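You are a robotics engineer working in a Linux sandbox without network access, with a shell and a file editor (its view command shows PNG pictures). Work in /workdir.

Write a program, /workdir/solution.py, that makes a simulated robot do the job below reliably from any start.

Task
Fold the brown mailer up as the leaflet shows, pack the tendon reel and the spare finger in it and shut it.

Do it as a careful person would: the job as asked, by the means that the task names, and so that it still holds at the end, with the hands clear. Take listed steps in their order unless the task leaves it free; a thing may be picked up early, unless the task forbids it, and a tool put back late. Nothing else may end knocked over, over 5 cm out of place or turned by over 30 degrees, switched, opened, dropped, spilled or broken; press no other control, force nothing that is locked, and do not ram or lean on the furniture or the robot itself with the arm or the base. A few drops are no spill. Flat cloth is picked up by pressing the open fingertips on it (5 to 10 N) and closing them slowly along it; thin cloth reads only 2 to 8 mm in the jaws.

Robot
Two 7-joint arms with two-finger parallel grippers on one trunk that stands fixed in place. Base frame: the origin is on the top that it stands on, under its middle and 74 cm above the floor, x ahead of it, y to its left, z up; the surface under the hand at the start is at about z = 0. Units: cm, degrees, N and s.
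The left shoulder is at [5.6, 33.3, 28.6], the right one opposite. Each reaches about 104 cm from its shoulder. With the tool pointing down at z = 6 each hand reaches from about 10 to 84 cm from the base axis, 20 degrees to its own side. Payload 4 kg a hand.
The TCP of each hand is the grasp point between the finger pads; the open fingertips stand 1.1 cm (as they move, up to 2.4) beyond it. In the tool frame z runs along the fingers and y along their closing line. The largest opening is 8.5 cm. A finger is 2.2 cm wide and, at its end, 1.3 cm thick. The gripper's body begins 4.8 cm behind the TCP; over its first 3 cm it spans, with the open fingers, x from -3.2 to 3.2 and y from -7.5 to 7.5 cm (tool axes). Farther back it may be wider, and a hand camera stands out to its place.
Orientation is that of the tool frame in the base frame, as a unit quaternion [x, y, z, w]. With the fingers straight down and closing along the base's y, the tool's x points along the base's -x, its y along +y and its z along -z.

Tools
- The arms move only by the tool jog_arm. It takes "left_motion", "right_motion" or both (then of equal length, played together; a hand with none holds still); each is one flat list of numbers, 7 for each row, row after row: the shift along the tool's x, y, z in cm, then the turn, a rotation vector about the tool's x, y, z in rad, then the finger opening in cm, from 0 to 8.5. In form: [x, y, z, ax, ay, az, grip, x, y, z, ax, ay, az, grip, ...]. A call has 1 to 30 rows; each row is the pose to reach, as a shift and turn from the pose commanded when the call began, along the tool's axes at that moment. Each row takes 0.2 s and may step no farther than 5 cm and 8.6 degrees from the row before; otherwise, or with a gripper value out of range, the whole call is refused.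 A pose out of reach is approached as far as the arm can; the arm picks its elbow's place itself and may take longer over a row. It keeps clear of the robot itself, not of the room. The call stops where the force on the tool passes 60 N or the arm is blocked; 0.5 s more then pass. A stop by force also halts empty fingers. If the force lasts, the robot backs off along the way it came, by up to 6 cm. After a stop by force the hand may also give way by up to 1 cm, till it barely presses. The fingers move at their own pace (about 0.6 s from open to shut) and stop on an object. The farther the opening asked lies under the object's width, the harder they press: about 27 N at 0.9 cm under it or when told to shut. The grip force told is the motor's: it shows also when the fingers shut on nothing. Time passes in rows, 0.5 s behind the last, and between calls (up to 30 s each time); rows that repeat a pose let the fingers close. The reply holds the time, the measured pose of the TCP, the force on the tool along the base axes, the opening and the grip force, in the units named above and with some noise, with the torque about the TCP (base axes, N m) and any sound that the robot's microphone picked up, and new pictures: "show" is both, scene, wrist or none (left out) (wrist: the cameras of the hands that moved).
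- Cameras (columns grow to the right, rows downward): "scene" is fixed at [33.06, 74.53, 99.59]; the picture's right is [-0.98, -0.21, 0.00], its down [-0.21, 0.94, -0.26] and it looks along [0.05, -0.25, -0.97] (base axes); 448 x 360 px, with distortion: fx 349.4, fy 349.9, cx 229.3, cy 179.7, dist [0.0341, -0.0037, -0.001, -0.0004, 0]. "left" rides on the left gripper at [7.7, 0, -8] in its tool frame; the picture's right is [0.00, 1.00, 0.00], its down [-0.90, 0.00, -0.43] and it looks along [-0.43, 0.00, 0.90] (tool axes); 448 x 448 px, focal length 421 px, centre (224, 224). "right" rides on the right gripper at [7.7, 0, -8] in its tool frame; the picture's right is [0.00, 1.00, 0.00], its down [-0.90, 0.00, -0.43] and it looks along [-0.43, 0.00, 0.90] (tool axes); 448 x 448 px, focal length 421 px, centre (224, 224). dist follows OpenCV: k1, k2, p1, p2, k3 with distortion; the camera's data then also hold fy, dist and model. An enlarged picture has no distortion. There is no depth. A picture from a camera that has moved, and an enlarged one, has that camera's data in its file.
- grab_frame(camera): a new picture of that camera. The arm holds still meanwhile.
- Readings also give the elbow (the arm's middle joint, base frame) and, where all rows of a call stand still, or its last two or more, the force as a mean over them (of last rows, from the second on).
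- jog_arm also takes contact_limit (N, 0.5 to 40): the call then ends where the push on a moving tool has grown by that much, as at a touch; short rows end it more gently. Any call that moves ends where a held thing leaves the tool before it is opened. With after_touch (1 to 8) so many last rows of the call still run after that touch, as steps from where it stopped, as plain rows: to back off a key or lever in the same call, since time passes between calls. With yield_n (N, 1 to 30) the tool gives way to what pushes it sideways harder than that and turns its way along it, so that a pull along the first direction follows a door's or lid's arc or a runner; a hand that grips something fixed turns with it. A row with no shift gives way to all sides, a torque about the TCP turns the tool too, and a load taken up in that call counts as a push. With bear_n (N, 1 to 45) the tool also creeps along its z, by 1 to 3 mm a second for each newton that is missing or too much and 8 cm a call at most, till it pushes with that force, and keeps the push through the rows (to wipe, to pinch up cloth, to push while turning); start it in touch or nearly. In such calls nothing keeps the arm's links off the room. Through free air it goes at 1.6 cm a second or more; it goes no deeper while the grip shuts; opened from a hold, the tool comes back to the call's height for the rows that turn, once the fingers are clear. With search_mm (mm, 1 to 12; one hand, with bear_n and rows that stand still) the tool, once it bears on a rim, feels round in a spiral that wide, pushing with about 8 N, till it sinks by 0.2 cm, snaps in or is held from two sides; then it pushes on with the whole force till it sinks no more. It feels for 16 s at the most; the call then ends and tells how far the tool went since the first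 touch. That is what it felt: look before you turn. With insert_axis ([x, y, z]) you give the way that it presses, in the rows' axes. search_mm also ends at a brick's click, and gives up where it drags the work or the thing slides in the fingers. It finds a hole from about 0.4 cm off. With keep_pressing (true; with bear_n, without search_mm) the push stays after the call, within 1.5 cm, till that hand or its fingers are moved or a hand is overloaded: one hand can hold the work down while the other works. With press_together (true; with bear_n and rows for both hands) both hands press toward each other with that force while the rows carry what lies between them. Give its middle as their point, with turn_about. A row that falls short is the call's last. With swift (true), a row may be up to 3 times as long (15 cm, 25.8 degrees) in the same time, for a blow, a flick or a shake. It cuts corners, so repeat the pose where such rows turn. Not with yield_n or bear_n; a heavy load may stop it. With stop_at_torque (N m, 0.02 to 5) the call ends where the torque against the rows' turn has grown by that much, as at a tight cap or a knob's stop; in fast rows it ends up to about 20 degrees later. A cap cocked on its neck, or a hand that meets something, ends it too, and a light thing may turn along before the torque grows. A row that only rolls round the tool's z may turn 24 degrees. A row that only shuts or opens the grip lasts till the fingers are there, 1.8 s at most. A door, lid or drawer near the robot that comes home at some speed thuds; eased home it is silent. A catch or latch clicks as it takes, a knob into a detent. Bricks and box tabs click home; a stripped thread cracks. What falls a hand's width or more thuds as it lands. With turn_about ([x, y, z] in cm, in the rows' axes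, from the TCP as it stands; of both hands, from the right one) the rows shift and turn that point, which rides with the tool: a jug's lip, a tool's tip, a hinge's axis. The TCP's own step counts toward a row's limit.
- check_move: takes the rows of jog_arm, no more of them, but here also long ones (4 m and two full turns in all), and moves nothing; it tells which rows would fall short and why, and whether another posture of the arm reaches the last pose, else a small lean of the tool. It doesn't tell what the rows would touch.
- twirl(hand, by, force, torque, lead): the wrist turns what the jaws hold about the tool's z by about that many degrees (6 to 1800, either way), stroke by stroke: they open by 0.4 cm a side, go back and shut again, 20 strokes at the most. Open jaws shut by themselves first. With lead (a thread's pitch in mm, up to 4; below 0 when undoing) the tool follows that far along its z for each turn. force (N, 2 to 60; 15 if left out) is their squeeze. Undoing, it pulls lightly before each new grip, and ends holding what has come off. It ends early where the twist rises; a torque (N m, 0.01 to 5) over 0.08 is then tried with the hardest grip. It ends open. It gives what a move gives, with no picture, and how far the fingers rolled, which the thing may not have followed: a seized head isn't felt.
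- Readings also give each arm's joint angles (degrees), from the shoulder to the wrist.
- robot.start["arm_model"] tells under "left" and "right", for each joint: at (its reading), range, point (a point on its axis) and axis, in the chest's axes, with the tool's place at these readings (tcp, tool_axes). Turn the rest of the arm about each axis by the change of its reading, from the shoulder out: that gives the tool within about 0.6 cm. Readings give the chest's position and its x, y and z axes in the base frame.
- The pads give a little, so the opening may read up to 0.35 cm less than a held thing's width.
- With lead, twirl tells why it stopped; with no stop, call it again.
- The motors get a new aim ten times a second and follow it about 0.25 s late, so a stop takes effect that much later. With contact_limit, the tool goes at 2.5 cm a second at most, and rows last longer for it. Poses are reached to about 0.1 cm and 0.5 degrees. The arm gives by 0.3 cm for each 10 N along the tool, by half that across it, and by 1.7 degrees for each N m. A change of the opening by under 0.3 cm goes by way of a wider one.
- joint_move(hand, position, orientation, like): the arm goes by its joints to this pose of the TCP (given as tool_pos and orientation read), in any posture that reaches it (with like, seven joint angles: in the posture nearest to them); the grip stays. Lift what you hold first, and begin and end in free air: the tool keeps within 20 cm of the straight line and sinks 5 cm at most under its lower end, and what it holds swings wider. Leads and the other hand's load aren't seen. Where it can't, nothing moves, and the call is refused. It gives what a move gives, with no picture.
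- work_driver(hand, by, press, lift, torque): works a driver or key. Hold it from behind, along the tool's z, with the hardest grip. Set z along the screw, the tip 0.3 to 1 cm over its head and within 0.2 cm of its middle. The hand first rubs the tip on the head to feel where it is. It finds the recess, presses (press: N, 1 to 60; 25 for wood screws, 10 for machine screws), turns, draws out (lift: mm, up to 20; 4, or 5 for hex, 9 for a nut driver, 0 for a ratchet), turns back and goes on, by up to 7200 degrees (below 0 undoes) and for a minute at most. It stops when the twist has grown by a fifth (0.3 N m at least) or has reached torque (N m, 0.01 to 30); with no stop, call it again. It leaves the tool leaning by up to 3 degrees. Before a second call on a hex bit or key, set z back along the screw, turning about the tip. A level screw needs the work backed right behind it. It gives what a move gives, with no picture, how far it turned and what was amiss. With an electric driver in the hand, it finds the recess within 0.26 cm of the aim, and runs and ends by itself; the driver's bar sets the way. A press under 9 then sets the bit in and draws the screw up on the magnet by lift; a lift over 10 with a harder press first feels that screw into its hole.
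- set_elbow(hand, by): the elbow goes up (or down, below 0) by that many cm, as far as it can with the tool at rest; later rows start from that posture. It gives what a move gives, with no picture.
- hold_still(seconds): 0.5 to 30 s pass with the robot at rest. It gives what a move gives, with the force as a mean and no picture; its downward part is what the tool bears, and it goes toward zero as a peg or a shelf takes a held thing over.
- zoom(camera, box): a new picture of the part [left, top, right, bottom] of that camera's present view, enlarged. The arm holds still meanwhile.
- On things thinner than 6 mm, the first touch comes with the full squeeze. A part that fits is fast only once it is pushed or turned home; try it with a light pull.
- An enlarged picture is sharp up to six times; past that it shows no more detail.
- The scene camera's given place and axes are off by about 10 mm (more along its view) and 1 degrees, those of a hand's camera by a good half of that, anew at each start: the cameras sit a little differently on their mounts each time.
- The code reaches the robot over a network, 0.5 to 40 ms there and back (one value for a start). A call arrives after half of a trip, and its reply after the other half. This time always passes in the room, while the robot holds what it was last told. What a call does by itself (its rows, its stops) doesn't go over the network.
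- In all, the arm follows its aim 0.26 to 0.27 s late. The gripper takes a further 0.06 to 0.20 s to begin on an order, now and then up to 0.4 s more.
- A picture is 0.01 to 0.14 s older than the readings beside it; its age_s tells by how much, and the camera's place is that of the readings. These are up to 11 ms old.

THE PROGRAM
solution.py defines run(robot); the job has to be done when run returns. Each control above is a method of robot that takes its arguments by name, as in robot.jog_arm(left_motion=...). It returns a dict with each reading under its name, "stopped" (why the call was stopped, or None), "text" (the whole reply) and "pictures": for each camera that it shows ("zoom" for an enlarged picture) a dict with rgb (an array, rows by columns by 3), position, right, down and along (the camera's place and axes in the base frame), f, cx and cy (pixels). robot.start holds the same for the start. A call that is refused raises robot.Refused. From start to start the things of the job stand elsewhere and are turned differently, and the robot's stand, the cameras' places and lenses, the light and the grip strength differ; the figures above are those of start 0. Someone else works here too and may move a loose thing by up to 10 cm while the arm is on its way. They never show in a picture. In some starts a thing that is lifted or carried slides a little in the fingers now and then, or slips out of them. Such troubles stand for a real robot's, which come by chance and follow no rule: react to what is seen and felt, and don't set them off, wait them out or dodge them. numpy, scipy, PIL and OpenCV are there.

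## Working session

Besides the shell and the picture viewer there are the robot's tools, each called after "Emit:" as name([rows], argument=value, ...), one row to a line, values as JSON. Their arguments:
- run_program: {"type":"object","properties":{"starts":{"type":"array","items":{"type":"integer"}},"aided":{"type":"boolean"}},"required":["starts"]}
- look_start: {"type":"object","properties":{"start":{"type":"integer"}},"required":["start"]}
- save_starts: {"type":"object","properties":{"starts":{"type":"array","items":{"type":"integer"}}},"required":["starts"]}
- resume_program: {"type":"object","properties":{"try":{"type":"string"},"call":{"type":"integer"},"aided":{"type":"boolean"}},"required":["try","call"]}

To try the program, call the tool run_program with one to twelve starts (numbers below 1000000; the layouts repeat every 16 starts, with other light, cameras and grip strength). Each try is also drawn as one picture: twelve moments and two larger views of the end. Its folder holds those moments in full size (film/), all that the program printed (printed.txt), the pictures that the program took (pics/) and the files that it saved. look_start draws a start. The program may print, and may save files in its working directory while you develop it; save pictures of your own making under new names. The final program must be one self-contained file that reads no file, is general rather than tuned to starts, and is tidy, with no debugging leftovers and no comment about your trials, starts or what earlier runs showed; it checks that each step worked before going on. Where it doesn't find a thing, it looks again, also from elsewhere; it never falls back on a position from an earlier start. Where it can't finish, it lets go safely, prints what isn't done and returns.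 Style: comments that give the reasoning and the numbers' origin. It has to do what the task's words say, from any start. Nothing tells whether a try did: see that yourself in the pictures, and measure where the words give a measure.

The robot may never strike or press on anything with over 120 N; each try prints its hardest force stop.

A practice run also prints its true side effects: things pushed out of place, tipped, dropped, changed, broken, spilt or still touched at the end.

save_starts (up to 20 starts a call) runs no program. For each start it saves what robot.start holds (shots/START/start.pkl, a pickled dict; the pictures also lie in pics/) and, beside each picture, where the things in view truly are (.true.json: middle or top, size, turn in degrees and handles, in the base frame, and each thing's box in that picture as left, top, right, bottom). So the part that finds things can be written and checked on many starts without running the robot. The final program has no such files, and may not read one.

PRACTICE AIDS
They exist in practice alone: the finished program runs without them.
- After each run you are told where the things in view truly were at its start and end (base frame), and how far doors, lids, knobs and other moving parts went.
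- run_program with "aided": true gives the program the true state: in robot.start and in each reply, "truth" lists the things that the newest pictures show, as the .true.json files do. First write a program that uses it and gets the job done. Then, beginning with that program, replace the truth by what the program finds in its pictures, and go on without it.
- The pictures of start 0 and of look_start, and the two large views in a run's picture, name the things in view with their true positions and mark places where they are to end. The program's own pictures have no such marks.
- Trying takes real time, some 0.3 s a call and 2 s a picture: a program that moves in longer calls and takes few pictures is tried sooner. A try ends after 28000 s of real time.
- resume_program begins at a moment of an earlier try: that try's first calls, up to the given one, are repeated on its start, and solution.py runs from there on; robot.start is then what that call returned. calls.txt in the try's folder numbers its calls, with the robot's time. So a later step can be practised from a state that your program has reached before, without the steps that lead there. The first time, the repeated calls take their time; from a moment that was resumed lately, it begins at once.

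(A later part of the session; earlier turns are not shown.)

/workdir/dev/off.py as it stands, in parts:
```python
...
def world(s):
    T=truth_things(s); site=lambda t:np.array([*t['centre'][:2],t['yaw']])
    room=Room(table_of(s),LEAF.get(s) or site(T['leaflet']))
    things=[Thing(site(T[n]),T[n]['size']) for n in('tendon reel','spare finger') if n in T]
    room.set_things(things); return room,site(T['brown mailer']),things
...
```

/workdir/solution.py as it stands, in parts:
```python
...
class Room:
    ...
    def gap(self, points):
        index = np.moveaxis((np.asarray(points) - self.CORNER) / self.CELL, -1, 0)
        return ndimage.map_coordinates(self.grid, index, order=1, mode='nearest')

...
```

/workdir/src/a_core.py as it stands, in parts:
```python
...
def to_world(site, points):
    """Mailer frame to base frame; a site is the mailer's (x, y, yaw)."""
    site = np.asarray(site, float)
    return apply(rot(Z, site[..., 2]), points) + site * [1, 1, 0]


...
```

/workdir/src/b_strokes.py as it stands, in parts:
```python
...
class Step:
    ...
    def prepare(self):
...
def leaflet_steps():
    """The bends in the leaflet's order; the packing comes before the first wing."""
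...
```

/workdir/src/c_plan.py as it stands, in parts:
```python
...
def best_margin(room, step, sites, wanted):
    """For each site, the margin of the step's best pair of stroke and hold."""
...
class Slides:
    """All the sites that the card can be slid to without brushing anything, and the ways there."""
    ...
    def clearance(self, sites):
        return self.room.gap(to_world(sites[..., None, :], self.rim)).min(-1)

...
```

```bash
cd /workdir; for f in dev/aid.py dev/tables.py dev/off.py dev/lay.py dev/m1.py dev/m8.py dev/vlib.py dev/diag.py rs; do echo "## $f"; cat $f; done
```

```text
## dev/aid.py

# ======================= development stand-ins (truth) =======================
import pickle,os,time
from PIL import Image
np.set_printoptions(precision=2,suppress=True,linewidth=200)
TRUTH={}
def _take(self,r,old=Arms.take):
    for t in r.get('truth') or []:
        if t['name']!='lid': TRUTH[t['name'].replace('brown mailer ','')]=dict(t,at=r.get('t'))
    if r.get('stopped') and 'as much as was asked' not in r['stopped']: print('   stop:',r['stopped'][:150])
    for ln in r['text'].split('\n'):
        if ('out of reach' in ln and 'row 1' != ln[-5:]) or 'sound' in ln.lower() or 'click' in ln: print('   ~',ln[:200])
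    NCALL[0]+=1
    return old(self,r)
NCALL=[-1]
Arms.take=_take
SHORT=lambda n:''.join(w[0] for w in n.split()) if n not in('lid','left lid wing','right lid wing') else {'lid':'lid','left lid wing':'lwing','right lid wing':'rwing'}[n]
def angles(): return ' '.join(f"{SHORT(k)}={t['now']:.0f}" for k,t in sorted(TRUTH.items()) if 'now' in t and abs(t['now'])>.6)
def tsite(n): t=TRUTH[n]; return np.array([*t['centre'][:2],t['yaw']],float)
class Eyes:
    def __init__(s,job): s.job=job; job.arms.take(job.arms.robot.start); s.k=0; s.chunk=99
    def find_card(s):
        s.snap(); j=s.job; t=tsite('brown mailer')
        if j.site is not None: print('  site error',to_local(j.site,t*[1,1,0])[:2],wrap(t[2]-j.site[2]).round(1))
        j.site=t; print('  ',s.changes())
    def snap(s,name=None,half=17):
        a=s.job.arms; j=s.job
        if not hasattr(s,'sc'): s.sc=a.take(a.robot.grab_frame(camera='scene'))['pictures']['scene']
        if j.site is None: return
        p=s.sc; d=to_world(j.site,[0,2,5])-p['position']; z=d@p['along']; u=p['f']*(d@p['right'])/z+p['cx']; v=p['f']*(d@p['down'])/z+p['cy']; w=p['f']*half/z
        r=a.take(a.robot.zoom(camera='scene',box=[int(b) for b in(max(0,u-w),max(0,v-w*.8),min(448,u+w),min(360,v+w*.8))]))
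        s.k+=1; Image.fromarray(r['pictures']['zoom']['rgb']).save(f'z{s.k:02d}{name or ""}.png')
    def note(s,step,plan,offset):
        s.snap(); print('  ',s.changes()); j=s.job; R=plan.stroke[2].R; hold=plan.hold or HOLDS[0]._replace(kind='none'); H=hold.pose
        print(f'{step.subject}: {plan.worker} margin {plan.margin:.1f} axis',-R[:,2],'cam',R[:,0],'tip',plan.stroke[2].p+R[:,2]*2.4,'| hold',hold.kind,H.p+H.R[:,2]*2,-H.R[:,2],'| offset',rot(Z,-j.site[2])@(offset+np.zeros(3)),'call',NCALL[0])
    def run(s,hand,path):
        a=s.job.arms; j=s.job
        for k in range(0,len(path),s.chunk):
            st=a.move(hand,path[k:k+s.chunk])
            if s.chunk<99:
                F=a.force(hand); e=a.pose(hand).p-a.aim[hand].p
                if getattr(s,'pics',0): s.snap()
                print(f'   {min(k+s.chunk,len(path))}/{len(path)} z{s.k} F',(F@rot(Z,j.site[2])).round(1),'err',e@rot(Z,j.site[2]),'g %.2f'%a.pose(hand).grip,s.changes(),'H',(a.force(OTHER[hand])@rot(Z,j.site[2])).round(0))
            if st: return st
    def changes(s):
        now=dict(w.split('=') for w in angles().split()); t=tsite('brown mailer'); j=s.job
        now['e']=','.join('%.1f'%v for v in (*to_local(j.site,t*[1,1,0])[:2],wrap(t[2]-j.site[2])))
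        old=getattr(s,'old',{}); s.old=now
        return ' '.join(f'{k}={now.get(k,0)}' for k in sorted({*now,*old}) if now.get(k)!=old.get(k))
    def probe(s,label,look=False):
        j=s.job; a=j.arms; h=OTHER[j.held[0]]; F=a.force(h)@rot(Z,j.site[2])
        if look: a.take(a.robot.grab_frame(camera='scene'))
        print(f' [{label} {F.round(1)}',angles() if look else '',end=']\n' if label=='rest' else ']',flush=True)
    def report(s,label):
        s.snap(label.replace(' ','_')); j=s.job; t=tsite('brown mailer')
        print(f'== {label} t={j.arms.reading["t"]:.0f} call {NCALL[0]} z{s.k}:',angles(),'| site',j.site,'err',to_local(j.site,t*[1,1,0])[:2],wrap(t[2]-j.site[2]).round(1),TRUTH['brown mailer'].get('tilt'),flush=True)
def aided_job(robot,layout=None):
    job=Job(robot); job.eyes.snap()
    if layout is None: layout=min(LAY,key=lambda k:norm(LAY[k]['brown mailer']-tsite('brown mailer')))
    job.room=Room(table_of(layout),LEAF.get(layout) or LAY[layout]['leaflet'])
    job.room.set_things([Thing(tsite(n) if n in TRUTH else LAY[layout][n],z) for n,z in(('tendon reel',(5,5,1.7)),('spare finger',(11.5,1.8,1.9))) if n in TRUTH or n in LAY[layout]])
    job.site=tsite('brown mailer'); return job
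def save(job,k):
    h=job.held and (job.held[0],[i for i,x in enumerate(HOLDS) if x is job.held[1]][0])
    pickle.dump(dict(k=k,site=job.site,folds=job.folds,call=NCALL[0],held=h,anchor=job.anchor and (tuple(job.anchor[0]),job.anchor[1]),aim={h:tuple(p) for h,p in job.arms.aim.items()},truth=TRUTH,extra=getattr(job,'extra',None)),open(f'state{k}.pkl','wb'))
def resumed(robot,layout):
    import base64
    d=pickle.loads(base64.b64decode(STATE)); TRUTH.update(d['truth']); job=Job(robot); NCALL[0]=d['call']
    job.room=Room(table_of(layout),LEAF.get(layout) or LAY[layout]['leaflet'])
    if d['k']<=11: job.room.set_things([Thing(LAY[layout][n],z) for n,z in(('tendon reel',(5,5,1.7)),('spare finger',(11.5,1.8,1.9)))])
    job.site,job.folds=d['site'],d['folds']; job.held=d['held'] and (d['held'][0],HOLDS[d['held'][1]]); job.anchor=d['anchor'] and (Pose(*d['anchor'][0]),d['anchor'][1])
    job.arms.aim={h:Pose(*p) for h,p in d['aim'].items()}; job.extra=d['extra']
    return job,d['k']
STATE=None
def ft(job,label=''):
    a=job.arms; M=rot(Z,job.site[2]); r=a.reading; out=f'{label:8s}'
    for h in HANDS:
        P=a.pose(h); out+=f" {h[0]}: tip{to_local(job.site,P.p+P.R[:,2]*tip_z(P.grip))} F{(a.force(h)@M).round(1)} T{(np.array(r[h+'_wrist_torque'])@M*100).round(0)}"
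    print(out,flush=True)
## dev/tables.py
# (yaw, low, high) per layout, rough
U1={0:86,1:88,2:88,3:88,4:90,5:76,6:86,7:88,8:86,9:86,10:86,11:76,12:60,15:86}
def table_of(s):
    s%=16
    if s==13: return Table(-90,np.array([-48,-7.]),np.array([72,63.]))
    if s==14: return Table(90,np.array([-61,-31.]),np.array([59,39.]))
    return Table(-135,np.array([-U1[s],-29.]),np.array([120-U1[s],41.]))
LEAF={4:(58,17,-135),14:(-25,-22,90)}

LAY={0: {'brown mailer': (23.5, 43.9, -108), 'tendon reel': (57.8, 48.8, 62), 'spare finger': (43.0, 64.9, -116), 'leaflet': (61.1, 22.2, -132)}, 1: {'brown mailer': (24.4, 38.9, -125), 'tendon reel': (54.5, 49.3, 73), 'spare finger': (43.5, 65.4, -147), 'leaflet': (57.0, 15.4, -140)}, 2: {'brown mailer': (27.5, 43.4, -108), 'tendon reel': (49.2, 59.3, 172), 'spare finger': (38.3, 64.7, -44), 'leaflet': (57.6, 15.3, -138)}, 3: {'brown mailer': (27.3, 42.4, -99), 'tendon reel': (54.5, 58.3, -154), 'spare finger': (38.5, 62.0, 118), 'leaflet': (56.8, 19.4, -128)}, 4: {'brown mailer': (29.5, 40.4, 173), 'tendon reel': (62.4, 61.5, -93), 'spare finger': (40.8, 59.9, 36)}, 5: {'brown mailer': (28.1, 37.4, 152), 'tendon reel': (47.4, 46.3, 112), 'spare finger': (35.7, 58.2, -154), 'leaflet': (45.4, 5.0, -139)}, 6: {'brown mailer': (28.7, 44.7, -84), 'tendon reel': (58.1, 48.9, -175), 'spare finger': (49.9, 63.7, -88), 'leaflet': (53.2, 13.4, -126)}, 7: {'brown mailer': (27.7, 42.6, -152), 'tendon reel': (55.9, 53.7, -5), 'spare finger': (44.3, 64.1, 22), 'leaflet': (58.0, 20.4, -123)}, 8: {'brown mailer': (21.5, 45.5, -120), 'tendon reel': (47.4, 50.9, -120), 'spare finger': (42.9, 65.3, 176), 'leaflet': (51.0, 6.7, -138)}, 9: {'brown mailer': (26.4, 39.6, -158), 'tendon reel': (55.7, 57.7, -153), 'spare finger': (52.3, 42.0, 34), 'leaflet': (59.7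, 15.3, -138)}, 10: {'brown mailer': (27.9, 39.6, -151), 'tendon reel': (53.4, 45.9, -89), 'spare finger': (43.7, 64.9, -131), 'leaflet': (58.6, 16.8, -135)}, 11: {'brown mailer': (24.4, 33.0, -64), 'tendon reel': (29.9, 56.1, 11), 'spare finger': (46.9, 53.6, -49), 'leaflet': (47.5, 7.9, -124)}, 12: {'brown mailer': (17.5, 20.1, -76), 'tendon reel': (40.1, 41.9, -162), 'spare finger': (27.2, 47.2, -86), 'leaflet': (47.7, 7.7, -130)}, 13: {'brown mailer': (12.5, 10.9, -80), 'tendon reel': (18.9, 32.5, -85), 'spare finger': (33.0, 35.0, -45), 'leaflet': (49.2, 5.1, -93)}, 14: {'brown mailer': (19.0, -21.0, 99), 'tendon reel': (28.0, -43.8, 81), 'spare finger': (19.8, -55.6, -101)}, 15: {'brown mailer': (28.1, 41.9, -109), 'tendon reel': (53.7, 51.0, 12), 'spare finger': (45.7, 66.3, 177), 'leaflet': (61.9, 21.8, -141)}}
U1={0:86,1:86,2:86,3:86,4:95,5:76,6:86,7:86,8:81,9:86,10:86,11:76,12:66,15:96}
def table_of(s):
    s%=16
    if s==13: return Table(-90,np.array([-47,-6.5]),np.array([73,63.5]))
    if s==14: return Table(90,np.array([-62,-31.]),np.array([58,39.]))
    return Table(-135,np.array([-U1[s]+.5,-26.]),np.array([120.5-U1[s],44.]))
LEAF={4:(68.4,30.8,-134),14:(-22.7,-26.1,95)}
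## dev/off.py
import sys,time,glob,pickle,os
exec(''.join(open(f).read() for f in sorted(glob.glob('/workdir/src/[abc]_*.py'))+['/workdir/dev/lay.py','/workdir/dev/tables.py']))
np.set_printoptions(precision=1,suppress=True,linewidth=200)
def world(s):
    T=truth_things(s); site=lambda t:np.array([*t['centre'][:2],t['yaw']])
    room=Room(table_of(s),LEAF.get(s) or site(T['leaflet']))
    things=[Thing(site(T[n]),T[n]['size']) for n in('tendon reel','spare finger') if n in T]
    room.set_things(things); return room,site(T['brown mailer']),things
if __name__=='__main__':
    steps=[s.prepare() for s in leaflet_steps()[:int(os.environ.get("N",15))]]
    print('best possible',[round(float(np.minimum(np.minimum(3*s.stroke_room[:,None],3*getattr(s,'hold_room',1)),2*s.apart).max()),1) for s in steps])
    for s in map(int,sys.argv[1:]):
        t=time.time(); room,site,things=world(s); print('== layout',s,site)
        k=0; line=''
        while k<len(steps):
            if k==11: room.set_things([])
            p=next(plans(room,steps[k],site),None)
            if p is None or p.margin<(.8 if k else .2):
                sl=Slides(room,site,steps[k].before); t1=time.time(); c=better_site(room,sl,steps[k:11] if k<11 else steps[k:],.9)
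                c=[] if c is None else [c]
                if not c and p is None: line+=f'\n   STUCK at {steps[k].subject} reachable {np.isfinite(sl.cost).sum()} least {sl.least:.1f}'; break
                if c: site=sl.sites[c[0]]; line+=f'\n   slide {sl.cost[c[0]]:.0f} to {site} [{time.time()-t1:.0f}s]: '; p=next(plans(room,steps[k],site))
            line+=f' {k}{p.worker[0]}{p.margin:.1f}'; k+=1
        print(line,f'  ({time.time()-t:.0f}s)',flush=True)
## dev/lay.py
# development only: layouts from the saved truth, tables read off the mosaic
import json,glob
def truth_things(s):
    T={}
    for f in glob.glob(f'/workdir/shots/{s}/pics/*.true.json'):
        for t in json.load(open(f))['things']: T[t['name']]=t
    return T
## dev/m1.py
def goto(job,site):
    job.let_go(); n=int(max(norm((np.array(site)-job.site)[:2]),abs(wrap(site[2]-job.site[2]))/5))+2
    job.slide(np.linspace(job.site,[*site[:2],job.site[2]+wrap(site[2]-job.site[2])],n)); job.eyes.find_card()
def run(robot):
    job,k0=resumed(robot,LAYOUT) if STATE else (aided_job(robot),0); steps=leaflet_steps()
    job.folds=steps[k0].before
    for k in range(k0,LAST):
        step=steps[k]
        job.eyes.chunk=CHUNK.get(k,99)
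        job.eyes.pics=True
        if k in GOTO: goto(job,GOTO[k])
        job.bend(step,steps[k:11] if k<11 else steps[k:]); job.eyes.report(step.subject); save(job,k+1)
        if step.subject in TRUTH and TRUTH[step.subject]['now']<35: return
    job.let_go(); job.arms.take(robot.hold_still(seconds=5)); job.eyes.report('end')
CHUNK={14:3}; LAST=15; GOTO={}
## dev/m8.py
def run(robot):
    job=Job(robot); arms=job.arms; job.room=Room(); out=[]; t0=time.time()
    def grab(cam,tag):
        r=arms.take(robot.grab_frame(camera=cam)); out.append(dict(tag=tag,cam=cam,pic=r['pictures'][cam],balls=robot_balls(*map(arms.balls,HANDS)),truth=dict(TRUTH)))
    for cam in('scene','left','right'): out.append(dict(tag='start',cam=cam,pic=robot.start['pictures'][cam],balls=robot_balls(*map(arms.balls,HANDS)),truth=dict(TRUTH)))
    centre=np.mean([[SHOULDER[h],arms.pose(h).p] for h in HANDS],(0,1))
    rows={}
    for h in HANDS:
        pose=arms.pose(h); row=polar(h,pose._replace(p=pose.p+10*unit((centre-pose.p)*[1,1,0])))
        row[1:5]=np.clip(row[1],28,44),44,0,0; rows[h]=row
        arms.shift(h,Z*(38-pose.p[2])); print(h,row,job.try_flights([(h,picked(from_polar(h,[row],OPEN),0))]))
    grab('scene','up')
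    for h in HANDS:
        rolls=np.arange(-150,151,60)*(-1 if rows[h][5]>0 else 1); now=rows[h][5]
        for roll in rolls:
            way=[np.r_[rows[h][:5],r] for r in np.linspace(now,roll,int(abs(roll-now)/23)+2)[1:]]
            print(arms.move(h,[Pose(*p) for p in zip(*from_polar(h,way,OPEN))]),end=' '); now=roll; grab(h,'ring')
    print('t',arms.reading['t'],time.time()-t0)
    layout=min(LAY,key=lambda k:norm(LAY[k]['brown mailer']-tsite('brown mailer')))
    job.room=Room(table_of(layout),tsite('leaflet') if 'leaflet' in TRUTH else LEAF[layout]); job.site=tsite('brown mailer')
    def look(h,target,dist,tag,avoid=()):
        P=looking_poses(target,dist); c=comfort(job.room,h,P)
        cost=np.array([norm((polar(h,picked(P,k))-polar(h,arms.pose(h)))*POLAR_CM) for k in range(len(c))])+lean_of(P.R)
        for a in avoid: cost-=np.minimum(abs(wrap(heading(P.R[:,:,0])-a)),110)
        for k in np.argsort(cost):
            if c[k]>1 and job.travel(h,picked(P,k)): grab(h,tag); return heading(P.R[k][:,0])
    h=min(HANDS,key=lambda h:norm(SHOULDER[h][:2]-job.site[:2])); seen=[]
    for _ in range(3): seen.append(look(h,to_world(job.site,[0,7,0]),48,'blank',seen))
    for n in('tendon reel','spare finger'): print(n,look(h,np.array(TRUTH[n]['centre']),26,n),tsite(n))
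    pickle.dump(out,open('views.pkl','wb')); print('t',arms.reading['t'],time.time()-t0)
## dev/vlib.py
import glob,pickle,time,sys
from PIL import Image
import numpy as np
np.set_printoptions(precision=2,suppress=True,linewidth=200)
for f in sorted(glob.glob('/workdir/src/[a-f]_*.py')): exec(compile(open(f).read(),f,'exec'))
exec(open('/workdir/dev/tables.py').read())
def views(s):
    return pickle.load(open(sorted(glob.glob(f'/workdir/runs/06[2-4]_start{s}/views.pkl'))[-1],'rb'))
def tsite(v,n):
    t=v[-1]['truth'].get(n); return None if t is None else np.array([*t['centre'][:2],t['yaw']],float)
def sheet(name,ims,cols):
    h=max(i.shape[0] for i in ims); w=max(i.shape[1] for i in ims); rows=-(-len(ims)//cols)
    o=np.zeros((rows*h,cols*w,3),'u1')
    for k,i in enumerate(ims):
        i=np.clip(i,0,255).astype('u1'); i=np.dstack([i]*3) if i.ndim==2 else i
        o[k//cols*h:k//cols*h+i.shape[0],k%cols*w:k%cols*w+i.shape[1]]=i
    Image.fromarray(o).save(f'/workdir/v/{name}.png')
def load(s):
    v=views(s); L={h:Lens() for h in HANDS}
    for x in v:
        if x['cam']!='scene': x['view']=View(x['pic'],x['balls'],L[x['cam']])
    for h in HANDS: L[h].wood=table_colour([x['view'] for x in v if x['cam']==h and x['tag']=='ring'])
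    return v,L
def tagged(v,*t): return [x['view'] for x in v if x['tag'] in t and 'view' in x]
def err(site,t): return np.r_[to_local(t,site*[1,1,0])[:2],wrap(site[2]-t[2])].round(1)
def overlay(view,site,folds,scale=2):
    im=cv2.resize(view.rgb,None,fx=scale,fy=scale,interpolation=cv2.INTER_CUBIC); P,_,sh=card_edges(folds); ok=sh&in_sight(view,site,folds,P)
    for u in view.pixels(to_world(site,P[ok])): cv2.circle(im,tuple(((u+.5)*scale-.5).round().astype(int)),1,(0,255,255),-1)
    return im
## dev/diag.py
exec(open('/workdir/dev/off.py').read().split("if __name__")[0])
import collections
def why(s,show=12):
    states=[f for _,f in s.make(*s.choices[0])]; keys=sorted({0,1,*some(range(2,len(states)),22)})
    D={k:{n:raised_dots(states[k],[n]) for n in PANELS} for k in keys}; res=[]
    for c in s.choices:
        st=[p for p,_ in s.make(*c)]; worst=(min(hand_gap(st[0]._replace(p=p),d) for n,d in D[0].items() if n not in s.touched for p in np.linspace(st[0].p,st[1].p,4)),-1,'approach',0)
        for k in keys:
            worst=min(worst,(lowest_link(st[k])-CARD,k,'table',0))
            for n,d in D[k].items():
                if len(d)<2: continue
                t=n in s.touched; g=hand_gap(st[k],d,slice(2,None) if t else slice(None))+.6*t
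                if g<worst[0]: worst=(g,k,n,int(np.argmin([hand_gap(st[k],d,slice(i,i+1)) if i>1 or not t else 9 for i in range(12)])))
        res.append((round(float(worst[0]),2),*worst[1:],c))
    res.sort(reverse=True); print(len(states),'rows; ok',sum(r[0]>=.3 for r in res),'of',len(res))
    for r in res[:show]: print('  ',r)
    print(collections.Counter((r[2],r[3],r[1]) for r in res if -1.2<r[0]<.3).most_common(10))
if __name__=='__main__': why(leaflet_steps()[int(sys.argv[1])],int(sys.argv[2]) if len(sys.argv)>2 else 12)
## rs
#!/bin/sh
# ./rs runs/033_start2 k main.py : build main with the state saved before step k; prints the call to resume from
python - "$1" "$2" <<'EOP'
import sys,base64,pickle
b=open(f'{sys.argv[1]}/state{sys.argv[2]}.pkl','rb').read(); print('resume',sys.argv[1].split('/')[-1],'call',pickle.loads(b)['call'])
open('/workdir/dev/state.py','w').write(f'STATE={base64.b64encode(b)!r}\nLAYOUT={int(sys.argv[1].split("start")[1].split("_")[0])%16}\n')
EOP
shift; shift; ./build dev/state.py "$@"
```

```bash
cd /workdir; export OMP_NUM_THREADS=1; (python dev/off.py 0 1 3 5 6 7 8 12 > /tmp/offA.txt 2>&1 &) ; (python dev/off.py 9 10 11 13 14 15 2 4 > /tmp/offB.txt 2>&1 &); sleep 240; cat /tmp/offA.txt /tmp/offB.txt
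```

```text
best possible [6.6, 6.7, 1.8, 2.5, 2.3, 2.5, 2.3, 2.1, 2.1, 2.1, 2.1, 1.8, 1.8, 2.7, 2.6]
== layout 0 [  23.5   43.9 -108. ]
 0l2.4 1l1.7 2l1.8
   slide 9 to [ 26.5  43.9 -68. ] [5s]:  3l2.1 4l1.9
   slide 37 to [32.5 37.9 92. ] [5s]:  5l2.5 6l2.3 7l2.0 8l2.1 9r2.1 10r1.9
   slide 31 to [ 32.5  61.9 182. ] [21s]:  11l1.7 12l1.8 13l2.7
   slide 23 to [ 32.5  49.9 452. ] [4s]:  14l2.6   (76s)
== layout 1 [  24.4   38.9 -125. ]
 0l3.0
   slide 4 to [  24.4   38.9 -105. ] [0s]:  1l1.3 2l1.8
   slide 13 to [ 21.4  47.9 -65. ] [4s]:  3l1.1 4l1.1 5r1.5 6r1.9
   slide 21 to [ 33.4  35.9 235. ] [3s]:  7r0.9 8r2.1 9l2.1 10l2.1
   slide 33 to [ 36.4  62.9 535. ] [24s]:  11l1.5 12l1.8 13l2.7
   slide 23 to [ 30.4  50.9 815. ] [5s]:  14l2.6   (89s)
best possible [6.6, 6.7, 1.8, 2.5, 2.3, 2.5, 2.3, 2.1, 2.1, 2.1, 2.1, 1.8, 1.8, 2.7, 2.6]
== layout 9 [  26.4   39.6 -158. ]
 0l3.0
   slide 21 to [ 23.4  45.6 -68. ] [6s]:  1l1.3 2l1.8 3l1.8 4l1.8 5r1.0 6r1.9
   slide 40 to [ 29.4  39.6 102. ] [4s]:  7l2.1 8l2.1 9r2.1 10r2.1
   slide 40 to [ 26.4   9.6 352. ] [21s]:  11r1.3 12r1.3 13l2.7 14l2.0   (67s)
== layout 10 [  27.9   39.6 -151. ]
 0l3.0
   slide 21 to [ 33.9  42.6 -61. ] [5s]:  1l1.3 2l1.8 3l1.1 4l1.9
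   slide 42 to [30.9 39.6 99. ] [6s]:  5l2.5 6l2.1 7l2.1 8l2.1 9r2.1 10r2.1
   slide 28 to [ 30.9  60.6 179. ] [23s]:  11l1.5 12l1.8 13l2.7
   slide 21 to [ 27.9  51.6 459. ] [5s]:  14l2.3   (84s)
== layout 11 [ 24.4  33.  -64. ]
 0r2.4 1l0.7 2l1.8
   STUCK at left back ear reachable 13027 least 1.2   (27s)
```

View /workdir/start0/pics/000_scene.png

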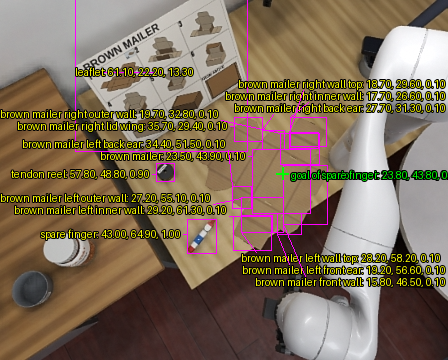

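```bash
cd /workdir; sleep 200; tail -n +13 /tmp/offA.txt; tail -n +15 /tmp/offB.txt
```

```text
   slide 33 to [ 36.4  62.9 535. ] [24s]:  11l1.5 12l1.8 13l2.7
   slide 23 to [ 30.4  50.9 815. ] [5s]:  14l2.6   (89s)
== layout 3 [ 27.3  42.4 -99. ]
 0l2.4 1l2.0 2l1.8
   slide 8 to [ 24.3  45.4 -69. ] [3s]:  3l2.1 4l1.9
   slide 44 to [ 27.3  39.4 101. ] [5s]:  5l2.5 6l1.9 7l1.9 8l2.1 9r2.1 10r2.0
   slide 29 to [ 30.3  60.4 181. ] [20s]:  11l1.5 12l1.8 13l2.7
   slide 24 to [ 27.3  48.4 451. ] [5s]:  14l2.2   (76s)
== layout 5 [ 28.1  37.4 152. ]
 0l1.5
   slide 3 to [ 31.1  37.4 152. ] [0s]:  1l1.0 2l1.0
   slide 54 to [ 19.1  49.4 312. ] [1s]:  3l2.0 4l1.8
   slide 71 to [ 22.1  49.4 462. ] [3s]:  5l2.0 6l2.0 7l2.0 8l2.0
   slide 11 to [ 28.1  40.4 462. ] [1s]:  9r2.1 10r2.1
   slide 11 to [ 31.1  46.4 502. ] [15s]:  11l1.5 12l1.8
   slide 21 to [ 37.1  49.4 772. ] [3s]:  13l2.7 14l1.8   (83s)
== layout 6 [ 28.7  44.7 -84. ]
 0r1.4
   slide 13 to [ 22.7  50.7 -54. ] [2s]:  1l1.8 2l1.8 3l2.0 4l1.9
   slide 38 to [31.7 38.7 96. ] [5s]:  5l2.5 6l2.3 7l2.1 8l2.1 9r2.1 10r2.1
   slide 33 to [ 37.7  62.7 176. ] [20s]:  11l1.7 12l1.8 13l2.7
   slide 23 to [ 31.7  50.7 456. ] [4s]:  14l2.3   (73s)
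   STUCK at left back ear reachable 13027 least 1.2   (27s)
== layout 13 [ 12.5  10.9 -80. ]
 0r0.3
   slide 21 to [ 12.5  -4.1 210. ] [1s]:  1r1.4 2r1.8
   slide 67 to [ 33.5 -28.1 500. ] [2s]:  3r2.5 4r1.9
   slide 36 to [ 30.5 -31.1 640. ] [6s]:  5r2.3 6r1.9 7r2.1
   slide 9 to [ 33.5 -37.1 670. ] [6s]:  8r1.5 9l1.3 10l2.1
   slide 30 to [ 18.5 -13.1 670. ] [21s]:  11r1.5 12r1.4 13l2.0 14l2.3   (104s)
== layout 14 [ 19. -21.  99.]
 0r1.5
   STUCK at back wall reachable 10 least -2.7   (11s)
== layout 15 [  28.1   41.9 -109. ]
 0l2.4 1l2.3 2l1.8
   slide 5 to [ 28.1  38.9 -89. ] [6s]:  3l2.4 4l1.9
   slide 44 to [28.1 38.9 91. ] [7s]:  5l2.5 6l1.7 7l2.1 8l2.1 9r2.1 10r2.1
   slide 33 to [ 34.1  62.9 181. ] [24s]:  11l1.5 12l1.8 13l2.7
   slide 23 to [ 34.1  50.9 451. ] [6s]:  14l2.3   (89s)
```

```bash
cd /workdir; sleep 45; tail -n +36 /tmp/offA.txt; tail -n +31 /tmp/offB.txt; cat > /tmp/d1.py <<'E'
exec(open('/workdir/dev/off.py').read().split("if __name__")[0])
steps=leaflet_steps()
for s in (11,12,0):
    room,site,things=world(s)
    for k in (3,5):
        st=steps[k].prepare()
        sl=Slides(room,site,st.before)
        cells=sl.coarse[np.isfinite(sl.cost[sl.coarse])]
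        b=best_margin(room,st,sl.sites[cells],0.)
        o=np.argsort(-b)[:6]
        print(s,k,len(cells),(b>.9).sum(),(b>.3).sum(),[(sl.sites[cells[i]].round().tolist(),round(b[i],1)) for i in o])
        allc=sl.coarse
        b=best_margin(room,st,sl.sites[allc],0.5); o=np.argsort(-b)[:400:40]
        print('   any',(b>.9).sum(),[(sl.sites[allc[i]].round().tolist(),round(b[i],1),round(float(sl.clearance(sl.sites[allc[i]])),1)) for i in o])
room,site,things=world(14); sl=Slides(room,site,steps[1].before); P=to_world(site,sl.rim); g=room.gap(P); print(P[np.argsort(g)[:8]],np.sort(g)[:8])
E
OMP_NUM_THREADS=1 python /tmp/d1.py
```

```text
 0l3.0
   slide 25 to [ 21.7  48.6 -52. ] [2s]:  1l1.1 2l1.8 3l2.5 4l1.8
   slide 38 to [30.7 39.6 98. ] [5s]:  5l2.5 6l2.1 7l2.1 8l2.1 9r2.1 10r2.1
   slide 29 to [ 33.7  60.6 178. ] [20s]:  11l1.5 12l1.8 13l2.7
   slide 23 to [ 33.7  48.6 448. ] [3s]:  14l2.3   (68s)
   slide 23 to [ 34.1  50.9 451. ] [6s]:  14l2.3   (89s)
== layout 2 [  27.5   43.4 -108. ]
 0l2.4 1l2.3 2l1.8
   slide 11 to [ 27.5  46.4 -58. ] [4s]:  3l2.4 4l1.9
   slide 32 to [27.5 25.4 32. ] [6s]:  5l2.5 6l2.3 7l2.1 8l2.1 9r1.7 10r2.1
   slide 34 to [ 15.5  16.4 262. ] [20s]:  11l1.2 12r1.5 13r1.5
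   slide 10 to [ 15.5  16.4 572. ] [4s]:  14r1.9   (79s)
11 3 704 2 7 [([18.0, 48.0, -44.0], np.float64(1.6)), ([18.0, 45.0, -54.0], np.float64(0.9)), ([21.0, 45.0, -54.0], np.float64(0.9)), ([18.0, 48.0, -54.0], np.float64(0.9)), ([21.0, 48.0, -54.0], np.float64(0.8)), ([21.0, 48.0, -44.0], np.float64(0.7))]
   any 62 [([-6.0, 42.0, 286.0], np.float64(2.1), -4.5), ([-3.0, 48.0, 286.0], np.float64(1.0), -2.9), ([24.0, 15.0, 106.0], np.float64(0.7), -4.0), ([54.0, 63.0, 126.0], np.float64(-9.0), -12.4), ([-6.0, 3.0, 46.0], np.float64(-9.0), -3.7), ([-6.0, 15.0, 126.0], np.float64(-9.0), -4.2), ([-6.0, 21.0, 286.0], np.float64(-9.0), -4.1), ([-6.0, 24.0, 166.0], np.float64(-9.0), 1.8), ([-6.0, 27.0, 46.0], np.float64(-9.0), -3.5), ([-6.0, 30.0, -34.0], np.float64(-9.0), -4.5)]
11 5 746 41 53 [([21.0, 48.0, 96.0], np.float64(2.5)), ([30.0, 30.0, 86.0], np.float64(2.4)), ([27.0, 27.0, 76.0], np.float64(2.4)), ([27.0, 24.0, 66.0], np.float64(2.4)), ([21.0, 15.0, 36.0], np.float64(2.4)), ([27.0, 24.0, 76.0], np.float64(2.4))]
   any 516 [([9.0, 21.0, -4.0], np.float64(2.5), -3.3), ([12.0, 48.0, 116.0], np.float64(2.5), -3.5), ([15.0, 21.0, 16.0], np.float64(2.5), -3.0), ([18.0, 39.0, 86.0], np.float64(2.4), -3.5), ([30.0, 39.0, 96.0], np.float64(2.3), -0.3), ([6.0, 21.0, -24.0], np.float64(2.2), -3.0), ([15.0, 45.0, 86.0], np.float64(2.2), -4.3), ([24.0, 12.0, 56.0], np.float64(2.0), 3.7), ([15.0, 54.0, 86.0], np.float64(1.7), -1.4), ([30.0, 36.0, 116.0], np.float64(1.5), -0.5)]
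12 3 773 0 0 [([-12.0, -10.0, 94.0], np.float64(-9.0)), ([-12.0, -10.0, 104.0], np.float64(-9.0)), ([-12.0, -10.0, 114.0], np.float64(-9.0)), ([-12.0, -10.0, 124.0], np.float64(-9.0)), ([-12.0, -10.0, 134.0], np.float64(-9.0)), ([-12.0, -10.0, 144.0], np.float64(-9.0))]
   any 81 [([-12.0, 44.0, -56.0], np.float64(2.5), -0.1), ([14.0, 41.0, 134.0], np.float64(1.3), -3.9), ([-4.0, 32.0, -66.0], np.float64(0.9), -1.3), ([-4.0, -10.0, 14.0], np.float64(0.6), -1.5), ([-12.0, -10.0, 184.0], np.float64(-9.0), -0.5), ([-12.0, 5.0, -76.0], np.float64(-9.0), -2.6), ([-12.0, 5.0, 164.0], np.float64(-9.0), -1.7), ([-12.0, 8.0, 44.0], np.float64(-9.0), 1.8), ([-12.0, 14.0, 204.0], np.float64(-9.0), -2.7), ([-12.0, 17.0, 84.0], np.float64(-9.0), 3.0)]
12 5 800 7 12 [([24.0, 14.0, 64.0], np.float64(1.4)), ([20.0, 11.0, 54.0], np.float64(1.4)), ([24.0, 17.0, 64.0], np.float64(1.2)), ([18.0, 47.0, -66.0], np.float64(1.1)), ([20.0, 14.0, 54.0], np.float64(1.1)), ([24.0, 11.0, 54.0], np.float64(1.0))]
   any 251 [([26.0, 35.0, 104.0], np.float64(2.5), -0.5), ([18.0, 35.0, 94.0], np.float64(2.3), -3.8), ([30.0, 23.0, 84.0], np.float64(1.8), -1.4), ([24.0, 2.0, 44.0], np.float64(1.5), -1.4), ([12.0, 47.0, 124.0], np.float64(1.3), -3.6), ([12.0, 41.0, 124.0], np.float64(1.1), -1.2), ([-4.0, 14.0, 184.0], np.float64(0.9), -1.5), ([-6.0, 11.0, 174.0], np.float64(0.8), -2.2), ([2.0, 14.0, -26.0], np.float64(0.6), -2.3), ([48.0, 50.0, 34.0], np.float64(-9.0), -19.9)]
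0 3 1464 55 81 [([30.0, 47.0, -58.0], np.float64(2.5)), ([26.0, 47.0, -58.0], np.float64(2.5)), ([24.0, 47.0, -58.0], np.float64(2.5)), ([24.0, 50.0, -58.0], np.float64(2.5)), ([26.0, 26.0, 242.0], np.float64(2.4)), ([26.0, 23.0, 112.0], np.float64(2.4))]
   any 158 [([30.0, 47.0, -58.0], np.float64(2.5), 8.5), ([26.0, 14.0, 102.0], np.float64(1.8), 5.9), ([18.0, 23.0, 122.0], np.float64(1.3), -3.7), ([-6.0, 29.0, -58.0], np.float64(1.0), -3.9), ([12.0, 41.0, 132.0], np.float64(0.9), -1.6), ([-6.0, 32.0, -48.0], np.float64(0.6), -4.2), ([54.0, 74.0, 42.0], np.float64(-9.0), -19.9), ([-6.0, 14.0, -38.0], np.float64(-9.0), -1.8), ([-6.0, 38.0, 72.0], np.float64(-9.0), 3.7), ([-6.0, 38.0, 242.0], np.float64(-9.0), -3.6)]
0 5 1504 217 243 [([24.0, 17.0, 32.0], np.float64(2.5)), ([32.0, 41.0, 92.0], np.float64(2.5)), ([32.0, 41.0, 102.0], np.float64(2.5)), ([32.0, 32.0, 92.0], np.float64(2.5)), ([32.0, 35.0, 92.0], np.float64(2.5)), ([32.0, 38.0, 82.0], np.float64(2.5))]
   any 840 [([18.0, 29.0, 52.0], np.float64(2.5), -3.1), ([32.0, 35.0, 102.0], np.float64(2.5), 0.1), ([24.0, 47.0, 102.0], np.float64(2.5), 0.7), ([26.0, 26.0, 42.0], np.float64(2.5), 0.3), ([30.0, 32.0, 92.0], np.float64(2.5), 2.5), ([38.0, 38.0, 92.0], np.float64(2.5), -0.5), ([32.0, 44.0, 102.0], np.float64(2.4), 5.3), ([24.0, 32.0, 52.0], np.float64(2.4), -2.0), ([18.0, 44.0, 82.0], np.float64(2.4), -3.9), ([14.0, 47.0, 92.0], np.float64(2.3), -3.7)]
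[[  7.9 -33.6   0.1]
 [  6.8 -34.9   0.1]
 [  6.7 -30.8   0.1]
 [  4.3 -31.2   0.1]
 [  5.6 -36.3   0.1]
 [  9.  -31.3   0.1]
 [  9.3 -31.    0.1]
 [  9.  -30.4   0.1]] [-2.6 -2.5 -2.2 -2.1 -1.3 -1.2 -0.8 -0.7]
```

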